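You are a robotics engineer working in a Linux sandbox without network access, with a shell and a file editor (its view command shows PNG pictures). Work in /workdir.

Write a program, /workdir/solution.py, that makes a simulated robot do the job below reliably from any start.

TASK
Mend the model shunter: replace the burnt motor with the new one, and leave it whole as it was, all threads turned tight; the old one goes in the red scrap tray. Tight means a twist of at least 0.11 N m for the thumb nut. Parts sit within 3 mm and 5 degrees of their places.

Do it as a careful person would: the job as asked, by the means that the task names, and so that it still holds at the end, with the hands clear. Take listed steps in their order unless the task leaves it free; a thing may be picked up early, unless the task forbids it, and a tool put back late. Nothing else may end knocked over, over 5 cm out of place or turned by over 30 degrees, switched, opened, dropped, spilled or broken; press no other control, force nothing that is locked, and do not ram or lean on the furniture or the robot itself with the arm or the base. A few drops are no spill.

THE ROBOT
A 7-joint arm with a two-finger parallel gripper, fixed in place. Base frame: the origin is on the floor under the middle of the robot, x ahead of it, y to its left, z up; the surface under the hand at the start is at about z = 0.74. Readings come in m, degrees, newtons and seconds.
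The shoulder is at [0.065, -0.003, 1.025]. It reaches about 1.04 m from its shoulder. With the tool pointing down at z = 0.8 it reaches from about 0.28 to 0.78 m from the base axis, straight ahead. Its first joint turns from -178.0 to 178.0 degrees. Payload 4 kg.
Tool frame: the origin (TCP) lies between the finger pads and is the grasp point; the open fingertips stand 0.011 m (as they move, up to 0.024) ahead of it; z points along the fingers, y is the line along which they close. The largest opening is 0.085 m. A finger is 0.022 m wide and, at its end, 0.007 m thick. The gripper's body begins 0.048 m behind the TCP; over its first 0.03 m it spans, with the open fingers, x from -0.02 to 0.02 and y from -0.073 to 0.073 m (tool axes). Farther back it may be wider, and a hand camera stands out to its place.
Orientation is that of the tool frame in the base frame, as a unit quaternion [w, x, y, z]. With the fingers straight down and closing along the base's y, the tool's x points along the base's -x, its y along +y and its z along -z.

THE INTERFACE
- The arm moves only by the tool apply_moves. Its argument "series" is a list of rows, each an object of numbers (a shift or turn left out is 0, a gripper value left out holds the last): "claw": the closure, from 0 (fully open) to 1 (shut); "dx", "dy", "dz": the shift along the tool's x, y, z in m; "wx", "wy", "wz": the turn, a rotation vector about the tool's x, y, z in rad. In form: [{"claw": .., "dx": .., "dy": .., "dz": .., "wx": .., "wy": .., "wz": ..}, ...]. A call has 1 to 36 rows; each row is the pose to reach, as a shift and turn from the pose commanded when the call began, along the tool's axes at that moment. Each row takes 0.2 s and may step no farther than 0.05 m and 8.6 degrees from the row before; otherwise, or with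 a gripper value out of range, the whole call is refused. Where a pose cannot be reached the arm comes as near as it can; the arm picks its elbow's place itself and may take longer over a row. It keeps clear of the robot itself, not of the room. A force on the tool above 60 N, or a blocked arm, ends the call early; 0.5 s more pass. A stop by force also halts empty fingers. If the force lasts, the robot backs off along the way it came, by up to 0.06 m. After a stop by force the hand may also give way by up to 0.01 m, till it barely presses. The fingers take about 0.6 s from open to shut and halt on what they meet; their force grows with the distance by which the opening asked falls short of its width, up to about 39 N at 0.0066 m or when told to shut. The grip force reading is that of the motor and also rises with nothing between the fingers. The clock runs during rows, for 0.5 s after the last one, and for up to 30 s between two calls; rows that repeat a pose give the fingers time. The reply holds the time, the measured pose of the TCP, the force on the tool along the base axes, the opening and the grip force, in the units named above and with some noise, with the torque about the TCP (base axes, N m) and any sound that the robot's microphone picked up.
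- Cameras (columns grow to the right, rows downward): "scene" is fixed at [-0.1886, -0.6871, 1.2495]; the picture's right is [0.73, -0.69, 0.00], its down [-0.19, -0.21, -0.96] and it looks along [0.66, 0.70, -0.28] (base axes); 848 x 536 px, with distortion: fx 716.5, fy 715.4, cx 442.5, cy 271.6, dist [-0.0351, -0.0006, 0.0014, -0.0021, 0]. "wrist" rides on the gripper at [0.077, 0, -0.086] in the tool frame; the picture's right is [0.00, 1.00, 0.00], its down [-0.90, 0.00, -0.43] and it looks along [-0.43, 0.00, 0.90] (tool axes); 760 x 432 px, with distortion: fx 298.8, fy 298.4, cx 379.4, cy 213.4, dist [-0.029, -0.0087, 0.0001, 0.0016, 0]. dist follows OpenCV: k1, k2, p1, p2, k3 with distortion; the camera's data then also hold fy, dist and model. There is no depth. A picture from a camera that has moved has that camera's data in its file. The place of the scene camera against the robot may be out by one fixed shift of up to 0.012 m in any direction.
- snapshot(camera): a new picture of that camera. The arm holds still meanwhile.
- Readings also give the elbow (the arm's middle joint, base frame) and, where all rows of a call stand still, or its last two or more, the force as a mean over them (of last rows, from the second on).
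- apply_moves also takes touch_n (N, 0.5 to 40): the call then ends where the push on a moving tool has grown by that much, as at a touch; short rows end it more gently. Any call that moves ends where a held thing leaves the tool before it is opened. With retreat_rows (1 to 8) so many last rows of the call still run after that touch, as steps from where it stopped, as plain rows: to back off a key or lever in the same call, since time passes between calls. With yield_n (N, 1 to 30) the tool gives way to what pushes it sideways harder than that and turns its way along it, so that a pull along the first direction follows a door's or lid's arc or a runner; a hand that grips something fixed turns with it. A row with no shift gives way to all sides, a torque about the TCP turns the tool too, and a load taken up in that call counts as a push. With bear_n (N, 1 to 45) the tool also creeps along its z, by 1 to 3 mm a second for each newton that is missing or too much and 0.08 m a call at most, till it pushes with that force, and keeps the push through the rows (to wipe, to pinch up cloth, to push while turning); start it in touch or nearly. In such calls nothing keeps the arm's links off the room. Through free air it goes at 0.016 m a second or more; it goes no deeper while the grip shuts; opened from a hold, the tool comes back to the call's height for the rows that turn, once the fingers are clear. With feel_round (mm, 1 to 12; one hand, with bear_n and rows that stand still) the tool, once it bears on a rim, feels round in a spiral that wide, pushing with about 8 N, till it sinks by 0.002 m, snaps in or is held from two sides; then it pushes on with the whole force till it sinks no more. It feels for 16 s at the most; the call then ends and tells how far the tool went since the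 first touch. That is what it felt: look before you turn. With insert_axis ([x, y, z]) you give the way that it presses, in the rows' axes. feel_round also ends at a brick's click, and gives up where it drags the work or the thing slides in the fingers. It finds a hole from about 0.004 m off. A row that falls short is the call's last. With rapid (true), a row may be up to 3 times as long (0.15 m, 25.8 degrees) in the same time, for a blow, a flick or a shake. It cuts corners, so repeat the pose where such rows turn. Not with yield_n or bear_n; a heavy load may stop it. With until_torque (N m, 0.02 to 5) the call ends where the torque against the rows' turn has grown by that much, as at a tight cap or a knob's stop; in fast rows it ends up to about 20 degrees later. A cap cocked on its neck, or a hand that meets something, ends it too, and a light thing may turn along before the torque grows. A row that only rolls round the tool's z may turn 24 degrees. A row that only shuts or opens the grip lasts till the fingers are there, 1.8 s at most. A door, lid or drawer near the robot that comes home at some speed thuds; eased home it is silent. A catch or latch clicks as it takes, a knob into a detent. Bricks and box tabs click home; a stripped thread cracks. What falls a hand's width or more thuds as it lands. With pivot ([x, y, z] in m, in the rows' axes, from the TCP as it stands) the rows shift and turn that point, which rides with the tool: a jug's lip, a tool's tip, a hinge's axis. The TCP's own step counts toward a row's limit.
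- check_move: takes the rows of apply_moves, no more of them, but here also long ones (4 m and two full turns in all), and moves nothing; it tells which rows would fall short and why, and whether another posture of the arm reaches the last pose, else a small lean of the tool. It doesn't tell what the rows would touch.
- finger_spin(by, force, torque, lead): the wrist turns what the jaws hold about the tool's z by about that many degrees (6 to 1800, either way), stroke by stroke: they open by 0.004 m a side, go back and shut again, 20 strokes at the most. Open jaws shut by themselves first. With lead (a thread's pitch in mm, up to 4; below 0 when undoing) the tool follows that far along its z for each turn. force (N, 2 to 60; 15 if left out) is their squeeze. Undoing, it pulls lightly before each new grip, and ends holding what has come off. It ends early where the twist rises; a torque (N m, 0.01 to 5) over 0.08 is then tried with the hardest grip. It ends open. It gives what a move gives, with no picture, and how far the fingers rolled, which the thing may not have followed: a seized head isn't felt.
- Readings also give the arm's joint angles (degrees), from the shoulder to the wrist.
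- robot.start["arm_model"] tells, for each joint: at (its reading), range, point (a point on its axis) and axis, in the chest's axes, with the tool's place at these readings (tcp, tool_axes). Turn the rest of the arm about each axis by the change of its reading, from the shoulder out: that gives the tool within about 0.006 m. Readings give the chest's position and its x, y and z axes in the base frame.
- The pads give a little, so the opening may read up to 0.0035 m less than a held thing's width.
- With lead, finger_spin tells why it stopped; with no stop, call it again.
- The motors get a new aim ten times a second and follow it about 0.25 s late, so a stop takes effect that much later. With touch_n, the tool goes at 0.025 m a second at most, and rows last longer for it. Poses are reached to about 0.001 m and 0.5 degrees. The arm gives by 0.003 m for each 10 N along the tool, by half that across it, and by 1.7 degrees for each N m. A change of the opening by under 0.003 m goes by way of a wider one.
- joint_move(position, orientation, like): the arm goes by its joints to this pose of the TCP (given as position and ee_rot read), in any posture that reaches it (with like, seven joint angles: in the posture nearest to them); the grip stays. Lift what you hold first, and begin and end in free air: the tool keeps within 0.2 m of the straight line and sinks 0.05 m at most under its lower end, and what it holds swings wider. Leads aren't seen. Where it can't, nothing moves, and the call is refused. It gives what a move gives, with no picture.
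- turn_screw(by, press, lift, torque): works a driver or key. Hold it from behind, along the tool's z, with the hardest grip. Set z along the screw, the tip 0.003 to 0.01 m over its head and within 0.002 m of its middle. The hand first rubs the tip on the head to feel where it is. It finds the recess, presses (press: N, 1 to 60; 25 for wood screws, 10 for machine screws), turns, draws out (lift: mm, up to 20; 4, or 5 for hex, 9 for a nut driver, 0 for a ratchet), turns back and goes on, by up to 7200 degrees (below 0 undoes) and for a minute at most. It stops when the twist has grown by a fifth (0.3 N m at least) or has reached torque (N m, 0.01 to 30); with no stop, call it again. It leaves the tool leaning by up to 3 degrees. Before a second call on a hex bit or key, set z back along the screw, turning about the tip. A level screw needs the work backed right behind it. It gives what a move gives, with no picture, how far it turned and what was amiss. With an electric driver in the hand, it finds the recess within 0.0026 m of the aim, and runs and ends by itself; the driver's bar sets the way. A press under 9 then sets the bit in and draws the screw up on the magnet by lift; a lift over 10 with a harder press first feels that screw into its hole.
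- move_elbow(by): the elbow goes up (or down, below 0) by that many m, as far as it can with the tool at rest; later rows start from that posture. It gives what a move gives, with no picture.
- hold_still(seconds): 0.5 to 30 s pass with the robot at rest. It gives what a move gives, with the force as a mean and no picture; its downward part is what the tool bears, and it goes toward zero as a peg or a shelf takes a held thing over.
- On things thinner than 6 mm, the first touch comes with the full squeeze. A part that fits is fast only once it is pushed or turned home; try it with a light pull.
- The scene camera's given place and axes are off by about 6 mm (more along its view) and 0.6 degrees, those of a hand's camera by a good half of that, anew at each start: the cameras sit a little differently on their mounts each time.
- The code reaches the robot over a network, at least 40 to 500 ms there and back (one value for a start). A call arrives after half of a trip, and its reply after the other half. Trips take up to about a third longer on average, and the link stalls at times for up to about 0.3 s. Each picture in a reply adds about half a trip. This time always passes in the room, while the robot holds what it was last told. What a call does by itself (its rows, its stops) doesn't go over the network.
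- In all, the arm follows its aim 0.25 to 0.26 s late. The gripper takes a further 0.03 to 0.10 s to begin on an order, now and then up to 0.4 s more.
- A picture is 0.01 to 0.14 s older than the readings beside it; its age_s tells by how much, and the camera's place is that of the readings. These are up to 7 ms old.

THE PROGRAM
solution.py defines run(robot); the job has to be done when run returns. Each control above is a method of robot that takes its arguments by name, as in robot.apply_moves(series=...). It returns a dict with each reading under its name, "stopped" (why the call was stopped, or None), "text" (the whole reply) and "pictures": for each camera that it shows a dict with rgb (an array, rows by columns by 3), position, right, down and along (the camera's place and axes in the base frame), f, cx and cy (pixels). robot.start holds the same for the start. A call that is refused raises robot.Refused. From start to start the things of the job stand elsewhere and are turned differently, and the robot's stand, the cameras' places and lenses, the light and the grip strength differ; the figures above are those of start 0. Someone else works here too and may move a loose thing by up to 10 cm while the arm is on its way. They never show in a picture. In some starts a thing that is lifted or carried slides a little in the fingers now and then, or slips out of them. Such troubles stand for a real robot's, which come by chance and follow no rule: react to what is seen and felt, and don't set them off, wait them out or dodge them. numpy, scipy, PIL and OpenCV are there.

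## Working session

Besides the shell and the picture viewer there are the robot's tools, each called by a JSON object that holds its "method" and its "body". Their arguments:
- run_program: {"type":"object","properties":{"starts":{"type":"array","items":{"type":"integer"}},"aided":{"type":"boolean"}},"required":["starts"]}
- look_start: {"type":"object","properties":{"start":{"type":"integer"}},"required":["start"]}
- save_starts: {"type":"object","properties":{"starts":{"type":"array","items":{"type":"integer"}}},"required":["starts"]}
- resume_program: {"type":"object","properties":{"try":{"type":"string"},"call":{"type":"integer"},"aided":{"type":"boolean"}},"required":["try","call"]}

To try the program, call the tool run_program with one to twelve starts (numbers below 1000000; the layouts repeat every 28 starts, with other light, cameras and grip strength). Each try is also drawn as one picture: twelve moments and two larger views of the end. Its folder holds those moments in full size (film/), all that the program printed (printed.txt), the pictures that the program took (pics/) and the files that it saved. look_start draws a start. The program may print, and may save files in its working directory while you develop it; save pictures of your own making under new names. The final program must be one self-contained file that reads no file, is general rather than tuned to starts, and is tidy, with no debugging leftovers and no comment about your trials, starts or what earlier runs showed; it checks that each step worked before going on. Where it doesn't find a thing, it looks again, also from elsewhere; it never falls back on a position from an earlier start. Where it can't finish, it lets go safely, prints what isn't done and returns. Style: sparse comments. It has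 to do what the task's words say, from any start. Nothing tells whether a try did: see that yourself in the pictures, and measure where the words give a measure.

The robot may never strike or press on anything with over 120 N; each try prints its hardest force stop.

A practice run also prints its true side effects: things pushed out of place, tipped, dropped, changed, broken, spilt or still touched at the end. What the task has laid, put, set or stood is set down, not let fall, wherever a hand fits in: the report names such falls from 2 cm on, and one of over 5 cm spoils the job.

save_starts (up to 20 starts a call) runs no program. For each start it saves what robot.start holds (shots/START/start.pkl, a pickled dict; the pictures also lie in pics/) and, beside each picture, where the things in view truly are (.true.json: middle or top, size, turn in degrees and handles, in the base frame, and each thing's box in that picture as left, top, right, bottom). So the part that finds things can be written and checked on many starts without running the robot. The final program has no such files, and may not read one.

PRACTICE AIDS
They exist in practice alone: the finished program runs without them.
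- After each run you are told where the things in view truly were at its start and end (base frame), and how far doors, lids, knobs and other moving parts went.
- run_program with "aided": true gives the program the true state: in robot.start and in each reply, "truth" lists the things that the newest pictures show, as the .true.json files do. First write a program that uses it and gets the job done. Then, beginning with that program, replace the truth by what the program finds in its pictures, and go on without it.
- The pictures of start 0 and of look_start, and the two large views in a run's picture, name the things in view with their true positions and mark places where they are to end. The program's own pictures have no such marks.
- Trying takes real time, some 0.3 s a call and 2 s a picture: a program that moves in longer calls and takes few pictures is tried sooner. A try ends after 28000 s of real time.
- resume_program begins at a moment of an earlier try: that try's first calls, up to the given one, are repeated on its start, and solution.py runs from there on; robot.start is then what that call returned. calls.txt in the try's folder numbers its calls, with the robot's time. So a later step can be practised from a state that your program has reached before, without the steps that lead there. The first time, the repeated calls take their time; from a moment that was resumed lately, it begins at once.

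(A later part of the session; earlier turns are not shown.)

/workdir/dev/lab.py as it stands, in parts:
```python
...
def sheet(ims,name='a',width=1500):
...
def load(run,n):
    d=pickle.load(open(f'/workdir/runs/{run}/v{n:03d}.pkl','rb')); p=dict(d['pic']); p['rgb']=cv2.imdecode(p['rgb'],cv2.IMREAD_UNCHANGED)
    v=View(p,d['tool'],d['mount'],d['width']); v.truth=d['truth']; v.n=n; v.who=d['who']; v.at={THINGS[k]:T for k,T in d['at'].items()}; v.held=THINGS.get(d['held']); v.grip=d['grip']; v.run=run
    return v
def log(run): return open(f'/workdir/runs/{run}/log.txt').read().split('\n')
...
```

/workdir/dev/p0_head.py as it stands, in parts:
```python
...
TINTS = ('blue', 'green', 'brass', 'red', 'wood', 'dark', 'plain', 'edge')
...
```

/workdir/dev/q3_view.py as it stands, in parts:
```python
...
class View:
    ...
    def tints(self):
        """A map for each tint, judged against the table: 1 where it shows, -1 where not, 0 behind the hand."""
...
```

```bash
cd /workdir/runs/019_start19; awk '$1>=150 && $1<=245' log.txt | grep -v "match belief" | grep -vE "GRASP|choose_grasp" | cut -c1-230 | head -40
```

```text
 150.8 #75 glide<go<reach_for [706.2, 94.8, 892.7] h90.0 t0.1 F [0.5, 0.5, 0.0] T [0.0, 0.01, 0.01] w73.7 g0.0 j3=-15 j7=76 
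 154.3 #76 feel<reach_for<take [705.3, 94.0, 840.6] h90.0 t0.1 F [0.3, 0.2, 0.1] T [0.02, -0.02, -0.02] w73.7 g0.0 j3=-15 j7=75 
 155.4 #77 rest<look<reach_for [705.2, 94.0, 840.6] h90.1 t0.1 F [-0.22, 0.02, 0.09] T [-0.01, 0.05, 0.04] w73.7 g0.0 j3=-15 j7=75 
 155.4 #78 LOOK 21 reach_for<take<bring
 156.8 #79 glide<go<settle [704.5, 94.9, 840.2] h90.1 t0.1 F [0.5, 1.0, 0.0] T [-0.01, -0.01, 0.02] w74.7 g0.1 j3=-15 j7=75 
 158.4 #80 grip<close_on<take [704.6, 94.8, 840.1] h90.2 t0.2 F [-0.04, -0.14, -0.01] T [0.05, -0.01, -0.01] w53.8 g20.8 j3=-15 j7=75 
 158.4 #80 >> draw_out
 160.7 #81 feel<draw_out<take [704.8, 95.0, 856.0] h90.2 t0.4 F [-0.4, -0.4, 0.0] T [-0.01, -0.01, -0.02] w53.8 g20.6 j3=-15 j7=75  heard: pop
 160.7 #81 ** heard pop
 161.8 #82 rest<draw_out<take [704.5, 94.9, 855.4] h90.2 t0.2 F [0.07, 0.06, -0.56] T [0.0, 0.01, -0.02] w53.8 g21.1 j3=-15 j7=75 
 163.3 #83 glide<go<take [704.3, 94.1, 916.0] h90.2 t0.2 F [-0.2, 0.4, -0.5] T [0.06, -0.01, 0.01] w53.8 g20.7 j3=-16 j7=76 
 163.3 #83 >> check_hold
 164.4 #84 rest<look<check_hold [704.4, 93.9, 915.7] h90.2 t0.2 F [-0.04, -0.07, -0.62] T [0.0, 0.01, -0.01] w53.8 g20.6 j3=-16 j7=76 
 164.4 #85 LOOK 22 check_hold<take<bring
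 164.4 #85 HOLD [ 0.66  0.36 50.94] [ 0.   -0.16  0.  ] cab [704.9, 94.7, 864.8] h0.2 t0.2 ERR [0.9, -0.7, -0.2] 0.2 truetilt 0
 164.4 #85 >> park
 170.4 #86 glide<travel<park [538.8, 270.2, 849.9] h90.2 t0.2 F [0.4, 0.2, 0.3] T [0.0, 0.0, 0.03] w53.8 g21.0 j3=-16 j7=51 
 170.4 #86 >> set_down
 171.5 #87 glide<go<set_down [541.7, 269.8, 812.7] h89.6 t0.1 F [0.5, 0.0, -0.6] T [0.01, 0.0, 0.0] w53.8 g20.7 j3=-15 j7=50 
 173.0 #88 feel<set_down<park [540.6, 269.3, 795.4] h89.6 t0.1 F [0.7, 0.2, 0.0] T [-0.04, -0.01, 0.03] w53.8 g21.1 j3=-15 j7=50 
 174.9 #89 feel<set_down<park [541.0, 270.4, 790.7] h90.1 t0.2 F [0.2, -0.3, 0.8] T [0.02, 0.02, 0.0] w53.8 g20.6 j3=-15 j7=50 stopped in row 6: the force on the tool changed by as much as was aske
 176.0 #90 grip<let_go<set_down [540.9, 270.4, 790.5] h90.1 t0.2 F [0.16, -0.01, -0.34] T [-0.01, 0.0, 0.02] w74.6 g0.0 j3=-15 j7=50 
 177.2 #91 feel<back_off<set_down [540.3, 270.1, 803.4] h90.1 t0.1 F [-0.6, 0.4, -0.3] T [-0.01, 0.01, -0.03] w74.6 g0.0 j3=-15 j7=50 
 178.7 #92 glide<go<back_off [539.7, 269.3, 895.5] h90.1 t0.3 F [-1.2, 0.4, -0.5] T [0.03, -0.02, 0.01] w74.6 g0.0 j3=-17 j7=52 
 178.7 #92 >> inspect cab
 179.9 #93 glide<go<travel [539.8, 269.3, 895.5] h90.1 t0.2 F [-0.7, 0.1, -0.8] T [0.02, -0.04, -0.01] w74.6 g0.2 j3=-17 j7=52 
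 181.3 #94 glide<go<travel [511.3, 274.1, 893.4] h90.1 t0.1 F [-0.29, -0.14, -0.58] T [-0.01, 0.01, 0.03] w84.9 g0.0 j3=-17 j7=49 
 182.5 #95 rest<look<look_twice [511.2, 274.1, 893.2] h90.1 t0.2 F [0.17, 0.05, -0.43] T [0.02, 0.0, 0.0] w84.9 g0.1 j3=-17 j7=50 
 182.5 #96 LOOK 23 look_twice<inspect<bring
 184.7 #97 glide<go<travel [569.9, 313.4, 892.9] h90.1 t0.2 F [-0.06, -0.06, -0.45] T [0.02, 0.02, 0.01] w84.9 g0.0 j3=-16 j7=51 
 185.9 #98 rest<look<look_twice [569.9, 313.4, 893.1] h90.1 t0.2 F [0.04, -0.01, -0.52] T [0.01, 0.0, 0.0] w84.9 g0.1 j3=-16 j7=51 
 185.9 #99 LOOK 24 look_twice<inspect<bring
 185.9 #99 >> find cab
 185.9 #99 >> hunt cab
 198.0 #100 glide<go<travel [589.3, 237.4, 1020.1] h90.1 t0.2 F [0.02, -0.15, -0.3] T [0.02, 0.02, -0.02] w84.9 g0.1 j3=-17 j7=60 
 199.1 #101 rest<look<look_twice [589.3, 237.4, 1020.0] h90.1 t0.2 F [-0.07, -0.04, -0.34] T [0.0, -0.02, -0.01] w84.9 g0.0 j3=-17 j7=60 
 199.1 #102 LOOK 25 look_twice<hunt<find
 201.3 #103 glide<go<travel [510.8, 183.1, 1020.4] h89.7 t0.2 F [-0.14, -0.11, -0.27] T [0.01, 0.02, -0.02] w84.9 g0.1 j3=-19 j7=60 
 202.5 #104 rest<look<look_twice [510.8, 183.1, 1020.2] h89.7 t0.0 F [0.2, -0.05, -0.15] T [-0.03, -0.01, 0.01] w84.9 g0.0 j3=-19 j7=60 
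 202.5 #105 LOOK 26 look_twice<hunt<find
```

View /workdir/runs/019_start19/film.png

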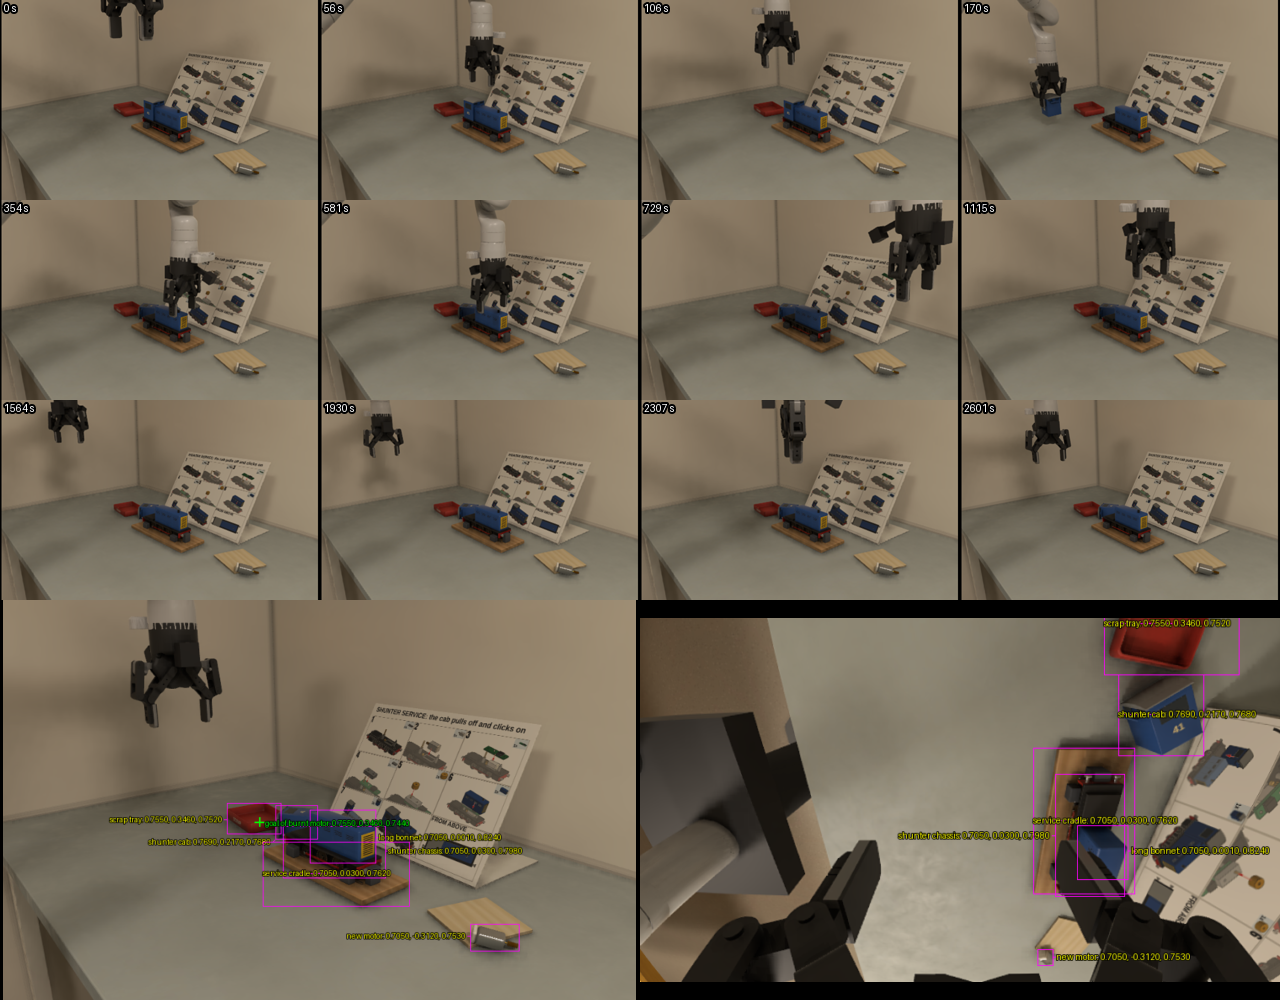

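```bash
cd /workdir/dev; cat > sh.py <<'E'
exec(open('lab.py').read())
r=sys.argv[1]; sc=float(sys.argv[2]); ims=[]
for n in map(int,sys.argv[3:]):
    v=load(r,n); im=cv2.resize(v.rgb[::-1,::-1,::-1].astype(np.uint8),None,fx=sc,fy=sc,interpolation=cv2.INTER_AREA); cv2.putText(im,str(n),(4,14),0,0.5,(0,255,0)); ims.append(im)
sheet(ims,width=1550)
E
python3 sh.py 019_start19 0.66 22 23 24 25 26 27; python3 - <<'E'
exec(open('/workdir/dev/lab.py').read())
for n in range(22,30):
    v=load('019_start19',n); t=v.truth.get('shunter cab'); print(n,v.tool[:3,3],t and (t['centre'],t['yaw'],t['tilt']))
E
awk '$1>=202 && $1<=240' ../runs/019_start19/log.txt | grep -v "match belief" | cut -c1-200 | head
```

```text
22 [0.7  0.09 0.92] ([0.704, 0.091, 0.902], -90.0, 0)
23 [0.51 0.27 0.89] ([0.527, 0.271, 0.889], -90.0, 1)
24 [0.57 0.31 0.89] ([0.585, 0.31, 0.889], -90.0, 0)
25 [0.59 0.24 1.02] ([0.605, 0.234, 1.016], -90.0, 0)
26 [0.51 0.18 1.02] ([0.526, 0.179, 1.016], -90.0, 0)
27 [0.51 0.4  1.02] ([0.769, 0.217, 0.768], -146.0, 89)
28 [0.59 0.46 1.02] ([0.769, 0.217, 0.768], -146.0, 89)
29 [0.59 0.02 1.02] ([0.769, 0.217, 0.768], -146.0, 89)
 202.5 #104 rest<look<look_twice [510.8, 183.1, 1020.2] h89.7 t0.0 F [0.2, -0.05, -0.15] T [-0.03, -0.01, 0.01] w84.9 g0.0 j3=-19 j7=60 
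 202.5 #105 LOOK 26 look_twice<hunt<find
 235.8 #106 glide<go<travel [510.0, 402.1, 1019.5] h90.0 t0.2 F [0.08, 0.03, -0.17] T [-0.04, 0.0, 0.04] w84.9 g0.1 j3=-18 j7=42  heard: thud, thud
 235.8 #106 ** heard thud, thud
 237.0 #107 rest<look<look_twice [510.0, 402.0, 1019.6] h90.0 t0.2 F [0.18, 0.0, 0.0] T [0.0, 0.01, 0.01] w84.9 g0.0 j3=-18 j7=42 
 237.0 #108 LOOK 27 look_twice<hunt<find
 239.2 #109 glide<go<travel [587.5, 455.6, 1018.6] h90.3 t8.7 F [0.16, 0.03, -0.01] T [-0.01, 0.01, 0.01] w84.9 g0.0 j3=-17 j7=45 
```

View /workdir/v/a.png

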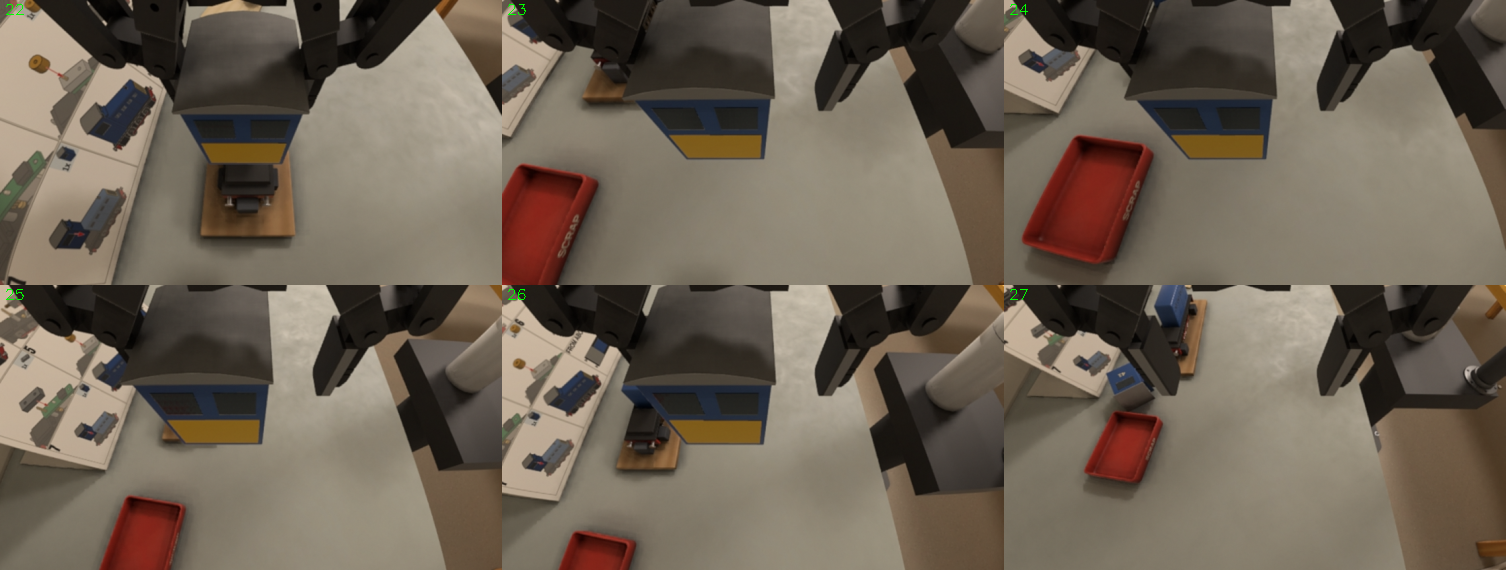

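```bash
cd /workdir/runs; awk '$1>=1300 && $1<=1326' 019_start6/log.txt | grep -E "SEEN|reach_for" | grep -v ">>" | cut -c1-200 | tail -8; echo; grep -h "match belief<reach_for" 019*/log.txt 018*/log.txt | sed -E 's/.*\] (cab|bonnet|thumb nut|ballast weight|circuit board|burnt motor|new motor) .*\[([-0-9. ]+)\]$/\1 \2/' | awk '{n=$1; if($2!~/^[0-9-]/){n=$1"_"$2;e=$3;t=$4}else{e=$2;t=$3}; printf "%s %.2f/%.2f\n",n,e,t}' | sort | awk '{a[$1]=a[$1]" "$2} END{for(k in a) print k,a[k]}' | cut -c1-400; echo; awk '$1>=950 && $1<=1060' 019_start26/log.txt | grep -E "HOLD|insert|press|follow_shunter|SEEN" | grep -v ">>" | cut -c1-215
```

```text
1314.7 #722 SEEN table cab [510.5, 358.1, 740.0] h-176.7 t0.0 ERR [-0.3, -1.3, 0.0] -179.7 truetilt 0 | chassis [705.5, 80.4, 740.0] h0.3 t0.8 ERR [0.5, 0.4, 0.0] 0.3 truetilt 0 | off seat [-193.4   2
1319.3 #724 glide<go<reach_for [510.9, 359.6, 840.6] h-86.4 t0.0 F [-0.2, 0.5, -0.2] T [-0.01, 0.02, 0.03] w74.9 g0.0 j3=2 j7=-124 
1322.8 #725 feel<reach_for<take [511.0, 357.2, 788.6] h-87.0 t0.1 F [-0.5, -0.7, 0.7] T [-0.03, 0.01, 0.03] w74.9 g0.0 j3=2 j7=-124 
1323.9 #726 rest<look<reach_for [511.1, 357.5, 789.2] h-87.0 t0.0 F [0.09, 0.17, 0.15] T [0.01, 0.0, 0.01] w74.9 g0.1 j3=2 j7=-124 
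1323.9 #727 LOOK 117 reach_for<take<bring
1323.9 #727    match belief<reach_for<take [117] cab [510.1, 358.1, 740.0] h-176.6 t0.0 ERR [-0.7, -1.3, 0.0] -179.6 truetilt 0 [0.57 0.13]
1323.9 #727 ** TROUBLE in reach_for the cab has moved

new_motor  0.04/-0.23 0.40/0.92 0.47/0.61 0.50/0.89 0.52/0.77 0.52/0.97 0.54/0.94 0.55/0.92 0.61/0.83 0.66/0.97 0.66/0.97 0.70/0.97 0.71/0.97 0.74/0.97
cab  0.52/0.15 0.53/0.91 0.54/0.13 0.54/0.90 0.54/0.92 0.55/0.16 0.55/0.17 0.56/0.15 0.56/0.15 0.56/0.17 0.57/0.13 0.57/0.15 0.57/0.15 0.57/0.17 0.57/0.17 0.57/0.19 0.57/0.90 0.57/0.90 0.58/0.15 0.58/0.90 0.58/0.91 0.59/0.93 0.63/0.92 0.65/0.90 0.65/0.91 0.66/0.84 0.66/0.86 0.66/0.91 0.67/0.91
burnt_motor  0.36/0.92 0.42/0.92 0.54/0.95 0.56/0.93 0.57/0.90 0.57/0.96 0.58/0.96
circuit_board  0.61/0.95 0.63/0.92 0.65/0.92 0.65/0.95 0.68/0.92 0.69/0.95 0.70/0.92 0.70/0.96 0.70/0.96 0.72/0.92 0.72/0.96 0.74/0.94 0.76/0.96 0.77/0.96 0.77/0.96
thumb_nut  0.67/0.81 0.68/0.92 0.69/0.96 0.70/0.92 0.71/0.73 0.71/0.76 0.71/0.96 0.72/0.66 0.74/0.79 0.75/0.79 0.76/0.79 0.77/0.79 0.77/0.79 0.77/0.79 0.77/0.79 0.80/0.79 0.81/0.94
ballast_weight  0.62/0.87 0.64/0.92 0.65/0.92 0.65/0.93 0.67/0.91 0.67/0.91 0.68/0.93 0.83/0.94 0.87/0.92 0.88/0.94 0.88/0.94 0.89/0.94 0.89/0.94 0.89/0.94 0.89/0.94
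bonnet  0.68/0.72 0.70/0.65 0.72/0.75 0.72/0.85 0.73/0.82 0.74/0.80 0.75/0.77 0.77/0.74 0.77/0.79 0.78/0.74 0.78/0.79 0.79/0.85 0.80/0.83 0.80/0.85 0.81/0.81 0.82/0.77 0.82/0.82 0.83/0.73 0.84/0.68

 953.7 #576 HOLD [ 0.43 -0.21 42.62] [ 0.   -0.08  0.  ] bonnet [511.4, 59.6, 790.8] h-0.8 t0.1 ERR [-0.6, -0.2, -0.2] 0.2 truetilt 0
 961.2 #579 HOLD [ 0.69 -0.22 42.67] [ 0.   -0.08  0.  ] bonnet [704.4, -47.6, 852.3] h-0.3 t0.1 ERR [0.4, 0.6, 0.3] -0.3 truetilt 0
 961.2 #579    match belief<refine<follow_shunter [91] cradle [705.0, -20.1, 740.0] h-0.3 t0.0 ERR [0.0, -0.1, -0.0] -0.3 truetilt 0 [0.66 0.56]
 965.8 #580 feel<insert<install [705.4, -49.0, 847.3] h89.7 t0.1 F [0.7, 0.0, -0.3] T [0.0, 0.02, 0.0] w40.0 g21.2 j3=10 j7=99 
 968.0 #581 feel<insert<install [705.7, -49.6, 842.7] h89.6 t0.5 F [0.5, 0.8, -0.7] T [0.01, 0.03, 0.05] w40.0 g20.6 j3=10 j7=99 stopped in row 7: the force on the tool changed by as much as was aske
 970.6 #582 press<insert<install [705.4, -49.9, 839.0] h89.7 t0.3 F [-1.49, 0.69, 2.83] T [0.01, 0.05, 0.01] w40.0 g20.6 j3=10 j7=99 
 972.2 #583 feel<insert<install [704.2, -50.3, 844.5] h89.5 t0.3 F [-0.1, -0.1, -0.5] T [0.0, 0.01, -0.02] w40.0 g21.2 j3=10 j7=99 
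 973.2 #584 feel<insert<install [705.2, -47.9, 848.6] h89.5 t0.3 F [-0.8, -0.3, -0.6] T [0.02, 0.03, -0.02] w40.0 g21.3 j3=10 j7=99 
 975.5 #585 feel<insert<install [705.6, -48.8, 839.2] h89.6 t0.3 F [0.3, 0.1, -0.4] T [-0.05, -0.03, 0.02] w40.0 g20.9 j3=10 j7=99 stopped in row 8: the force on the tool changed by as much as was aske
 978.1 #586 press<insert<install [705.7, -48.8, 839.1] h89.7 t0.3 F [-0.98, -1.33, 4.06] T [0.03, 0.07, 0.05] w40.0 g21.0 j3=10 j7=99 
 979.8 #587 feel<insert<install [705.4, -48.6, 845.2] h89.6 t0.4 F [-0.3, -0.3, -0.8] T [0.01, -0.03, -0.01] w40.0 g20.9 j3=10 j7=99 
 980.6 #588 feel<insert<install [705.6, -50.9, 848.5] h89.6 t0.4 F [-0.4, 0.2, -0.9] T [-0.01, 0.02, -0.01] w40.0 g20.2 j3=10 j7=98 
 983.1 #589 feel<insert<install [705.6, -49.7, 839.1] h89.7 t0.3 F [0.1, 1.5, 0.6] T [-0.04, 0.04, 0.03] w40.0 g20.7 j3=9 j7=99 stopped in row 9: the force on the tool changed by as much as was aske
 985.7 #590 press<insert<install [705.7, -49.7, 839.1] h89.7 t0.3 F [-0.92, 1.39, 3.94] T [0.33, 0.04, -0.02] w40.0 g20.8 j3=9 j7=99 
 987.4 #591 feel<insert<install [705.4, -50.1, 844.8] h89.7 t0.3 F [-0.4, 0.1, -0.7] T [0.03, -0.01, 0.0] w40.0 g20.7 j3=9 j7=98 
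 988.2 #592 feel<insert<install [703.9, -46.6, 848.5] h89.7 t0.4 F [0.4, -0.2, -0.4] T [0.04, -0.03, -0.01] w40.0 g21.1 j3=9 j7=98 
 990.5 #593 feel<insert<install [704.9, -48.5, 839.3] h89.7 t0.1 F [1.1, -2.2, 0.2] T [0.07, 0.01, 0.02] w40.0 g21.4 j3=9 j7=98 stopped in row 8: the force on the tool changed by as much as was aske
 993.2 #594 press<insert<install [705.1, -48.6, 839.0] h89.7 t0.2 F [-0.79, -1.76, 4.03] T [0.11, 0.12, 0.01] w40.0 g20.8 j3=9 j7=98 
 994.8 #595 feel<insert<install [704.8, -48.1, 846.1] h89.7 t0.1 F [-0.1, -0.5, 0.4] T [-0.03, 0.0, 0.01] w40.0 g20.8 j3=9 j7=98 
 995.6 #596 feel<insert<install [704.8, -52.3, 847.4] h89.2 t0.5 F [-0.7, -0.3, -0.9] T [-0.01, -0.05, -0.02] w40.0 g21.2 j3=9 j7=98 
 997.4 #597 feel<insert<install [705.0, -52.5, 844.6] h89.2 t0.8 F [-0.4, -0.8, -0.4] T [0.06, 0.0, 0.0] w40.0 g20.6 j3=9 j7=99 stopped in row 5: the force on the tool changed by as much as was aske
1000.0 #598 press<insert<install [705.3, -52.5, 843.2] h89.5 t1.7 F [-0.31, -0.52, 3.33] T [0.23, 0.03, -0.03] w40.0 g20.6 j3=8 j7=99 
1001.3 #599 feel<insert<install [704.9, -52.1, 844.9] h89.6 t1.5 F [-0.1, 0.6, -0.9] T [0.0, 0.01, 0.0] w40.0 g20.1 j3=8 j7=99 
1020.9 #613 SEEN table bonnet [509.5, 60.2, 740.0] h-0.5 t0.0 ERR [-0.5, 0.4, -0.0] -0.5 truetilt 0 | chassis [705.4, -19.9, 740.0] h-0.5 t0.0 ERR [0.4, 0.1, 0.0] -0.5 truetilt 0 | off seat [-196.49  107.48  -52.  ]
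```

```bash
cd /workdir/runs; for r in 017_start0 017_start7 018_start0 019_start3 019_start6 019_start2 019_start12 019_start26 019_start21; do echo == $r; awk '/>> bring bonnet seat/{f=1} /bring cab seat/{f=0} f' $r/log.txt | grep -E "HOLD|feel<insert|press<|SEEN seat" | awk '/HOLD/{h=$0;next} {if(h){print h;h=""} print}' | sed -E 's/w40.*//; s/\|.*off/off/; s/<in[a-z<]*//' | cut -c1-150 | head -$([ $r = 019_start21 ] && echo 30 || echo 6); done; awk '$1>1021' 019_start26/log.txt | grep -E "HOLD|feel<insert|press<|SEEN seat" | sed -E 's/w40.*//; s/\|.*off/off/; s/<in[a-z<]*//' | cut -c1-150 | head -7
```

```text
== 017_start0
 916.1 #602 HOLD [-0.21  0.13 43.2 ] [-0.    0.08 -0.08] bonnet [655.5, 101.4, 849.3] h0.6 t0.4 ERR [0.5, 0.6, 0.3] 0.6 truetilt 0
 919.3 #603 feel [657.1, 99.6, 848.2] h90.5 t0.2 F [-0.1, 0.3, -0.9] T [-0.01, -0.04, 0.04] 
 922.4 #604 feel [656.4, 100.9, 834.9] h90.5 t0.1 F [-0.2, 1.9, 0.5] T [0.07, -0.03, 0.0] 
 931.7 #614 SEEN seat bonnet [656.4, 100.5, 792.0] h0.7 t0.0 ERR [0.4, 0.7, 0.0] 0.7 truetilt 0 off seat [ 0.29 -0.03  0.  ]
== 017_start7
 839.2 #560 HOLD [ 0.48  0.03 43.3 ] [ 0.   -0.   -0.01] bonnet [705.0, 50.6, 848.8] h0.5 t0.0 ERR [0.0, -0.2, -0.2] 0.5 truetilt 0
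 842.4 #561 feel [705.1, 49.7, 848.8] h90.5 t0.0 F [-0.3, -1.1, -0.1] T [0.0, 0.04, 0.0] w39.9 g25.7 j3=12 j7=92 
 845.6 #562 feel [705.6, 50.5, 835.4] h90.5 t0.0 F [-0.2, 0.1, 0.1] T [0.0, 0.04, -0.05] w39.9 g25.8 j3=12 j7=92 stopped in row 12: the force on the t
 854.7 #572 SEEN seat bonnet [705.6, 51.0, 792.0] h0.5 t0.0 ERR [0.6, 0.2, -0.0] 0.5 truetilt 0 off seat [0.23 0.17 0.  ]
== 018_start0
1108.8 #695 HOLD [ 0.42  0.04 48.8 ] [-0.    0.16  0.  ] bonnet [653.5, 101.1, 851.6] h0.3 t0.2 ERR [-0.5, 0.3, -1.4] 0.3 truetilt 0
1112.5 #696 feel [656.0, 100.2, 854.5] h90.3 t0.5 F [0.1, -0.6, -0.6] T [-0.02, 0.03, -0.03] 
1115.8 #697 feel [655.2, 99.5, 839.8] h90.4 t0.2 F [0.5, -0.6, 0.5] T [0.02, 0.03, -0.01] 
1125.0 #707 SEEN seat bonnet [655.3, 100.0, 792.0] h0.7 t0.0 ERR [0.3, 0.2, 0.0] 0.7 truetilt 0 off seat [-0.3  -0.49 -0.  ]
== 019_start3
1240.4 #629 HOLD [ 0.28  0.19 43.11] [ 0.   -0.08  0.  ] bonnet [705.7, 52.3, 852.5] h0.1 t0.1 ERR [-0.3, 0.5, -0.5] 0.1 truetilt 0
1245.5 #630 feel [706.0, 51.9, 848.7] h90.5 t0.1 F [-0.2, -0.4, -0.2] T [-0.01, 0.02, 0.01] 
1249.3 #631 feel [705.5, 50.7, 834.8] h90.5 t0.1 F [-0.3, 0.8, 0.0] T [-0.04, -0.01, -0.03] 
1261.7 #641 SEEN seat bonnet [705.3, 51.4, 792.0] h0.5 t0.0 ERR [0.3, 0.6, -0.0] 0.5 truetilt 0 off seat [-0.33 -0.12  0.  ]
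== 019_start6
1258.9 #694 HOLD [ 0.26  0.47 42.38] [0. 0. 0.] bonnet [705.5, 52.3, 852.3] h0.4 t0.0 ERR [0.5, 0.5, 0.3] 0.4 truetilt 0
1263.2 #695 feel [706.5, 50.5, 847.9] h90.4 t0.0 F [-0.6, 0.7, -0.2] T [-0.01, -0.01, 0.02] 
1266.3 #696 feel [705.9, 50.6, 834.9] h90.3 t0.0 F [0.3, 0.0, 0.7] T [-0.03, 0.02, 0.0] 
1276.0 #706 SEEN seat bonnet [706.0, 51.0, 792.0] h0.7 t0.8 ERR [-0.0, 0.2, -0.0] 0.7 truetilt 0 off seat [ 0.25 -0.42  0.  ]
== 019_start2
1030.6 #610 HOLD [ 0.72  1.16 44.85] [-0.76  1.21 -0.5 ] bonnet [654.8, 0.8, 852.5] h0.5 t0.4 ERR [0.8, -0.0, -0.5] 0.5 truetilt 1
1035.3 #611 feel [657.2, 2.5, 850.9] h90.8 t1.7 F [0.5, 0.7, -0.5] T [0.01, 0.0, 0.02] w39.9 g21.8 j3=11 j7=95 
1038.3 #612 feel [656.4, 1.5, 836.9] h90.8 t1.5 F [-0.8, -0.5, 0.1] T [0.07, -0.02, -0.07] w39.9 g21.2 j3=11 j7=96 stopped in row 11: the force on the
1048.4 #622 SEEN seat bonnet [655.7, 1.2, 792.0] h0.6 t0.0 ERR [0.7, 0.4, 0.0] 0.6 truetilt 0 off seat [-0.41  0.43  0.  ]
== 019_start12
2507.7 #948 HOLD [-0.06  0.18 42.65] [-0.  0.  0.] bonnet [656.9, 1.2, 851.4] h0.5 t0.0 ERR [-0.1, 0.4, 0.4] 0.5 truetilt 0
2512.5 #949 feel [655.6, 1.1, 847.9] h91.0 t0.1 F [0.3, -0.6, -0.1] T [0.01, 0.0, 0.02] w39.8 g36.9 j3=-14 j7=83 
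2515.9 #950 feel [656.0, 0.7, 835.0] h91.0 t0.2 F [0.1, -0.8, 0.4] T [0.05, -0.01, -0.02] w39.8 g37.7 j3=-14 j7=83 stopped in row 12: the force on the
2528.7 #960 SEEN seat bonnet [656.5, 0.7, 792.0] h1.1 t0.6 ERR [0.5, -0.1, -0.0] 0.1 truetilt 0 off seat [ 0.11  0.21 -0.  ]
== 019_start26
 961.2 #579 HOLD [ 0.69 -0.22 42.67] [ 0.   -0.08  0.  ] bonnet [704.4, -47.6, 852.3] h-0.3 t0.1 ERR [0.4, 0.6, 0.3] -0.3 truetilt 0
 965.8 #580 feel [705.4, -49.0, 847.3] h89.7 t0.1 F [0.7, 0.0, -0.3] T [0.0, 0.02, 0.0] 
 968.0 #581 feel [705.7, -49.6, 842.7] h89.6 t0.5 F [0.5, 0.8, -0.7] T [0.01, 0.03, 0.05] 
 970.6 #582 press [705.4, -49.9, 839.0] h89.7 t0.3 F [-1.49, 0.69, 2.83] T [0.01, 0.05, 0.01] 
 972.2 #583 feel [704.2, -50.3, 844.5] h89.5 t0.3 F [-0.1, -0.1, -0.5] T [0.0, 0.01, -0.02] 
 973.2 #584 feel [705.2, -47.9, 848.6] h89.5 t0.3 F [-0.8, -0.3, -0.6] T [0.02, 0.03, -0.02] 
== 019_start21
 936.1 #591 HOLD [ 0.39  0.23 43.  ] [0. 0. 0.] bonnet [704.8, 51.2, 852.9] h1.0 t0.4 ERR [0.7, 0.4, -0.1] -0.0 truetilt 0
 940.5 #592 feel [705.5, 51.0, 849.2] h90.5 t0.3 F [-0.1, -0.3, -0.6] T [0.04, 0.05, 0.01] 
 943.0 #593 feel [705.0, 51.1, 840.3] h90.5 t0.3 F [0.9, -0.6, 0.8] T [-0.02, -0.02, -0.01] 
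 945.6 #594 press [705.1, 51.1, 840.3] h90.5 t0.2 F [-1.41, -0.05, 3.81] T [-0.02, 0.0, -0.01] 
 947.2 #595 feel [704.1, 51.6, 845.6] h90.5 t0.3 F [-0.7, -0.3, -0.3] T [-0.01, 0.03, 0.0] 
 948.0 #596 feel [705.5, 51.8, 848.1] h90.5 t0.4 F [0.3, -0.5, -1.1] T [-0.02, 0.03, -0.01] 
 950.4 #597 feel [705.2, 50.5, 840.2] h90.6 t0.3 F [-0.1, 1.1, 0.1] T [0.0, 0.05, -0.07] 
 953.0 #598 press [705.3, 50.5, 840.2] h90.6 t0.1 F [-1.23, -0.18, 3.86] T [0.03, 0.16, -0.05] 
 954.5 #599 feel [705.0, 50.2, 844.2] h90.6 t0.2 F [0.3, 0.1, -0.8] T [-0.02, 0.01, 0.0] 
 955.5 #600 feel [705.4, 48.7, 849.3] h90.6 t0.5 F [0.1, -0.1, -0.6] T [0.01, 0.02, 0.0] 
 958.1 #601 feel [705.2, 49.9, 840.3] h90.6 t0.0 F [0.3, 1.2, -0.2] T [0.13, -0.02, -0.01] 
 960.7 #602 press [705.3, 49.9, 840.3] h90.6 t0.2 F [-0.08, 1.09, 3.97] T [0.17, 0.04, -0.04] 
 962.3 #603 feel [705.8, 49.5, 845.4] h90.6 t0.2 F [-0.3, -0.1, -0.7] T [0.04, 0.01, 0.01] 
 963.1 #604 feel [704.8, 52.4, 848.7] h90.8 t0.2 F [-0.3, 0.0, 0.0] T [0.0, -0.01, -0.02] 
 965.5 #605 feel [704.8, 51.0, 840.3] h90.4 t0.0 F [0.0, -2.2, 0.3] T [0.03, -0.03, -0.02] 
 968.1 #606 press [705.0, 50.9, 840.2] h90.5 t0.2 F [-0.76, -1.62, 3.72] T [-0.2, -0.09, 0.0] 
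 969.7 #607 feel [703.9, 51.5, 844.8] h90.4 t0.1 F [0.8, -0.6, 0.1] T [-0.04, -0.04, -0.01] 
 970.6 #608 feel [705.1, 47.6, 849.8] h90.5 t0.1 F [-0.2, 0.1, -0.7] T [-0.01, -0.04, -0.02] 
 972.6 #609 feel [705.7, 48.0, 845.5] h90.5 t0.6 F [-0.3, 0.1, 0.3] T [0.02, 0.02, 0.0] 
 975.2 #610 press [705.9, 47.7, 845.3] h90.6 t0.9 F [-0.76, 0.1, 3.82] T [0.13, 0.08, -0.08] 
 976.1 #611 feel [706.0, 47.8, 845.4] h90.6 t0.7 F [-0.1, -0.1, 0.4] T [0.05, 0.0, -0.05] 
1045.3 #638 HOLD [ 0.78  0.11 43.23] [-0.   -0.16  0.  ] bonnet [705.5, 50.0, 852.3] h0.6 t0.1 ERR [0.5, 0.2, 0.3] 0.6 truetilt 0
1049.6 #639 feel [704.6, 48.8, 847.2] h90.6 t0.3 F [0.4, -0.2, -0.8] T [0.01, 0.0, 0.01] w39.9 g31.5 j3=8 j7=90 
1052.7 #640 feel [705.0, 49.4, 835.3] h90.6 t0.3 F [0.0, 0.1, 0.0] T [-0.05, 0.01, -0.04] w39.9 g31.6 j3=8 j7=90 stopped in row 12: the force on the t
1062.0 #650 SEEN seat bonnet [705.3, 50.3, 792.0] h0.9 t0.1 ERR [0.3, 0.5, -0.0] 0.9 truetilt 0 off seat [ 0.15 -0.44  0.  ]
1065.1 #624 HOLD [ 0.54 -0.01 42.83] [0.   0.08 0.  ] bonnet [508.6, 61.4, 790.3] h-0.5 t0.1 ERR [-0.4, -0.4, 0.3] -0.5 truetilt 0
1072.5 #627 HOLD [ 0.75 -0.04 42.81] [0.   0.08 0.  ] bonnet [705.6, -49.7, 851.6] h-0.5 t0.1 ERR [-0.4, 0.5, 0.6] -0.5 truetilt 0
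1077.0 #628 feel [704.0, -50.4, 848.1] h89.5 t0.2 F [0.5, -0.2, -0.7] T [-0.02, 0.01, 0.03] 
1080.2 #629 feel [705.5, -49.3, 834.8] h89.6 t0.1 F [0.3, 0.4, 0.5] T [0.05, -0.04, -0.01] 
1090.0 #639 SEEN seat bonnet [705.2, -48.5, 792.0] h-0.5 t0.1 ERR [0.2, 0.7, -0.0] -0.5 truetilt 0 off seat [ 0.34 -0.31 -0.  ]
1117.2 #656 HOLD [-0.73 -0.11 48.66] [ 0.   -0.16  0.  ] cab [539.9, 232.0, 799.4] h-0.6 t0.2 ERR [-0.1, -0.4, -0.6] -0.6 truetilt 0
1124.6 #659 HOLD [-0.77 -0.12 48.7 ] [ 0.   -0.16  0.  ] cab [706.8, 45.3, 868.1] h-0.6 t0.0 ERR [-0.2, -0.1, -0.9] -0.6 truetilt 0
```

```bash
cd /workdir/runs; awk '$1>=1050 && $1<=1400' 019_start12/log.txt | grep -E "follow_shunter \[|HUNTED|search \[.*cradle|TROUBLE|SEEN" | cut -c1-170 | head -24; echo; awk '$1>=1277 && $1<=1316' 019_start6/log.txt | grep -E "match|SEEN" | cut -c1-170 | head -30; cd ../dev; python3 - <<'E'
exec(open('/workdir/dev/lab.py').read())
for r,ns in (('019_start12',[l.split()[3] for l in log('019_start12') if ' LOOK ' in l and 1100<float(l.split()[0])<1330]),): print(ns)
E
```

```text
1061.7 #540    match belief<refine<follow_shunter [80, 81] cradle [655.7, 29.5, 740.0] h0.5 t0.0 ERR [0.7, -0.5, -0.0] 0.5 truetilt 0 [0.69 0.8 ]
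1061.7 #540 SEEN seat thumb nut [656.0, 46.1, 828.0] h0.6 t0.0 ERR [-0.0, 0.1, -0.0] -0.0 truetilt 0 | chassis [656.3, 30.0, 740.0] h0.6 t0.0 ERR [0.3, -0.0, -0.0] 0.6 tr
1101.0 #552 ** HUNTED bonnet [436.4, 22.0, 740.0] h3.5 t0.0 ERR [0.4, -1.8, -0.0] 0.5 truetilt 0
1134.6 #558 SEEN table bonnet [436.5, 23.4, 740.0] h3.8 t0.0 ERR [0.5, -0.4, -0.0] 0.8 truetilt 0 | chassis [656.3, 30.0, 740.0] h0.6 t0.0 ERR [0.3, -0.0, -0.0] 0.6 truet
1165.5 #575    match belief<refine<follow_shunter [90] cradle [655.2, 30.0, 740.0] h0.5 t0.0 ERR [0.2, -0.0, -0.0] 0.5 truetilt 0 [0.65 0.28]
1177.2 #581    match belief<refine<search [91, 92] cradle [655.6, 31.2, 740.0] h0.4 t0.0 ERR [0.6, 1.2, -0.0] 0.4 truetilt 0 [0.48 0.5 ]
1177.2 #581    match belief<refine<search [91, 92] cradle [653.2, 205.9, 740.0] h1.1 t0.0 ERR [-1.8, 175.9, -0.0] 1.1 truetilt 0 [0.45 0.37]
1221.0 #594    match belief<refine<search [95, 96] cradle [653.8, 30.2, 740.0] h0.3 t0.0 ERR [-1.2, 0.2, -0.0] 0.3 truetilt 0 [0.74 0.55]
1221.0 #594    match belief<refine<search [95, 96] cradle [625.3, 29.9, 740.0] h0.7 t0.0 ERR [-29.7, -0.1, -0.0] 0.7 truetilt 0 [0.42 0.5 ]
1221.0 #594    match belief<refine<search [95, 96] cradle [78.8, -199.1, 740.0] h-89.2 t0.0 ERR [-576.2, -229.1, -0.0] -89.2 truetilt 0 [0.45 0.45]
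1255.7 #601    match belief<refine<search [97, 98] cradle [673.5, 191.4, 740.0] h-2.7 t0.0 [0.59 0.18]
1284.1 #608    match belief<refine<search [99, 100] cradle [676.0, -204.0, 740.0] h4.5 t0.0 [0.72 0.53]
1284.1 #608    match belief<refine<search [99, 100] cradle [666.5, -204.8, 740.0] h8.4 t0.0 [0.42 0.52]
1311.3 #615    match belief<refine<search [101, 102] cradle [75.4, 155.1, 740.0] h-90.9 t0.0 ERR [-579.6, 125.1, -0.0] 89.1 truetilt 0 [0.53 0.26]
1329.4 #621    match belief<refine<search [103, 104] cradle [658.8, 26.2, 740.0] h0.8 t0.0 [0.61 0.75]
1329.4 #621    match belief<refine<search [103, 104] cradle [657.4, 123.5, 740.0] h0.7 t0.0 [0.38 0.45]
1329.4 #621    match belief<refine<search [103, 104] cradle [659.1, 0.1, 740.0] h0.8 t0.0 [0.43 0.51]
1329.4 #621    match belief<refine<search [103, 104] cradle [657.9, 86.4, 740.0] h0.7 t0.0 [0.39 0.54]
1329.4 #621 ** HUNTED cradle [658.8, 26.2, 740.0] h0.8 t0.0
1354.4 #625    match belief<refine<follow_shunter [105] cradle [661.7, 27.9, 740.0] h5.2 t0.0 ERR [6.7, -2.1, -0.0] 5.2 truetilt 0 [0.46 0.37]
1366.0 #631    match belief<refine<search [106, 107] cradle [655.7, 30.5, 740.0] h0.4 t0.0 ERR [0.7, 0.5, -0.0] 0.4 truetilt 0 [0.46 0.48]
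1366.0 #631    match belief<refine<search [106, 107] cradle [654.2, 199.7, 740.0] h0.5 t0.0 ERR [-0.8, 169.7, -0.0] 0.5 truetilt 0 [0.44 0.47]
1366.0 #631    match belief<refine<search [106, 107] cradle [654.5, 177.5, 740.0] h0.6 t0.0 ERR [-0.5, 147.5, -0.0] 0.6 truetilt 0 [0.45 0.38]
1366.0 #631    match belief<refine<search [106, 107] cradle [645.9, 259.7, 740.0] h4.1 t0.0 ERR [-9.1, 229.7, -0.0] 4.1 truetilt 0 [0.55 0.32]

1286.2 #712    match belief<refine<inspect [113, 114] cab [540.6, 312.3, 741.0] h8.1 t0.7 ERR [29.9, -47.1, 1.0] 5.1 truetilt 0 [0.03 0.05]
1286.2 #712    match belief<refine<inspect [113, 114] cab [540.8, 312.2, 740.0] h7.8 t0.0 ERR [30.0, -47.2, 0.0] 4.8 truetilt 0 [0.02 0.13]
1286.2 #712    match belief<refine<inspect [113, 114] cab [545.9, 307.1, 743.1] h9.1 t3.4 ERR [35.1, -52.3, 3.1] 6.1 truetilt 0 [ 0.07 -0.06]
1286.2 #712    match belief<refine<inspect [113, 114] cab [548.6, 305.6, 742.7] h12.8 t0.0 ERR [37.8, -53.8, 2.7] 9.8 truetilt 0 [ 0.06 -0.04]
1286.2 #712    match belief<refine<inspect [113, 114] cab [541.5, 314.0, 740.5] h6.9 t1.8 ERR [30.7, -45.4, 0.5] 3.9 truetilt 0 [0.03 0.11]
1286.2 #712    match belief<refine<inspect [113, 114] cab [541.5, 316.2, 740.0] h6.8 t0.0 ERR [30.8, -43.2, 0.0] 3.8 truetilt 0 [0.03 0.11]
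1286.2 #712    match belief<refine<search [113, 114] cab [511.8, 358.8, 741.0] h-176.9 t0.8 ERR [1.0, -0.6, 1.0] -179.9 truetilt 0 [0.59 0.9 ]
1286.2 #712    match belief<refine<search [113, 114] cab [510.9, 358.2, 740.0] h-176.7 t0.0 ERR [0.1, -1.2, 0.0] -179.7 truetilt 0 [0.59 0.9 ]
1286.2 #712    match belief<refine<search [113, 114] cab [511.6, 359.8, 740.9] h3.2 t0.7 ERR [0.9, 0.4, 0.9] 0.2 truetilt 0 [0.59 0.9 ]
1286.2 #712    match belief<refine<search [113, 114] cab [510.8, 359.3, 740.0] h3.4 t0.0 ERR [0.0, -0.1, 0.0] 0.4 truetilt 0 [0.58 0.9 ]
1286.2 #712    match belief<refine<search [113, 114] cab [516.0, 360.2, 752.8] h94.2 t3.3 ERR [5.2, 0.8, 12.8] 91.2 truetilt 0 [0.32 0.71]
1286.2 #712    match belief<refine<search [113, 114] cab [513.4, 361.7, 753.0] h94.2 t0.0 ERR [2.6, 2.3, 13.0] 91.2 truetilt 0 [0.27 0.7 ]
1286.2 #712    match belief<refine<search [113, 114] cab [517.3, 361.6, 753.1] h-86.0 t2.2 ERR [6.6, 2.2, 13.1] -89.0 truetilt 0 [0.32 0.7 ]
1286.2 #712    match belief<refine<search [113, 114] cab [516.1, 361.7, 752.9] h-86.2 t0.0 ERR [5.3, 2.3, 12.9] -89.2 truetilt 0 [0.3  0.75]
1314.7 #722    match belief<refine<inspect [115, 116] cab [511.1, 357.7, 740.9] h-176.8 t0.6 ERR [0.3, -1.7, 0.9] -179.8 truetilt 0 [0.57 0.53]
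1314.7 #722    match belief<refine<inspect [115, 116] cab [510.5, 358.1, 740.0] h-176.6 t0.0 ERR [-0.3, -1.3, 0.0] -179.6 truetilt 0 [0.54 0.53]
1314.7 #722    match belief<refine<inspect [115, 116] cab [511.1, 357.7, 740.9] h-176.8 t0.5 ERR [0.3, -1.7, 0.9] -179.8 truetilt 0 [0.57 0.53]
1314.7 #722    match belief<refine<inspect [115, 116] cab [510.5, 358.1, 740.0] h-176.7 t0.0 ERR [-0.3, -1.3, 0.0] -179.7 truetilt 0 [0.54 0.53]
1314.7 #722    match belief<refine<inspect [115, 116] cab [511.1, 357.7, 740.9] h-176.8 t0.5 ERR [0.3, -1.7, 0.9] -179.8 truetilt 0 [0.57 0.53]
1314.7 #722    match belief<refine<inspect [115, 116] cab [510.5, 358.1, 740.0] h-176.7 t0.0 ERR [-0.3, -1.3, 0.0] -179.7 truetilt 0 [0.54 0.53]
1314.7 #722 SEEN table cab [510.5, 358.1, 740.0] h-176.7 t0.0 ERR [-0.3, -1.3, 0.0] -179.7 truetilt 0 | chassis [705.5, 80.4, 740.0] h0.3 t0.8 ERR [0.5, 0.4, 0.0] 0.3 tru
['85', '86', '87', '88', '89', '90', '91', '92', '93', '94', '95', '96', '97', '98', '99', '100', '101', '102', '103', '104']
```

```bash
cd /workdir/dev; python3 - <<'E'
exec(open('/workdir/dev/lab.py').read())
ims=[]
for r,n in (('019_start6',113),('019_start6',115),('019_start6',117),('019_start12',90),('019_start12',91),('019_start12',95)):
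    v=load(r,n); im=v.rgb[::-1,::-1,::-1].astype(np.uint8).copy()
    if r.endswith('12'):
        w=v.tints[TINTS.index('wood')][::-1,::-1]; e=cv2.morphologyEx((w>0).astype(np.uint8),cv2.MORPH_GRADIENT,np.ones((2,2)))>0; im[e]=(0,255,0)
        print(np.median(v.rgb[:216:4,::4].reshape(-1,3),axis=0))
    ims.append(cv2.resize(im,None,fx=.66,fy=.66,interpolation=cv2.INTER_AREA))
sheet(ims,width=1550)
E
```

```text
[141. 136. 119.]
[144. 140. 122.]
[162. 158. 139.]
```

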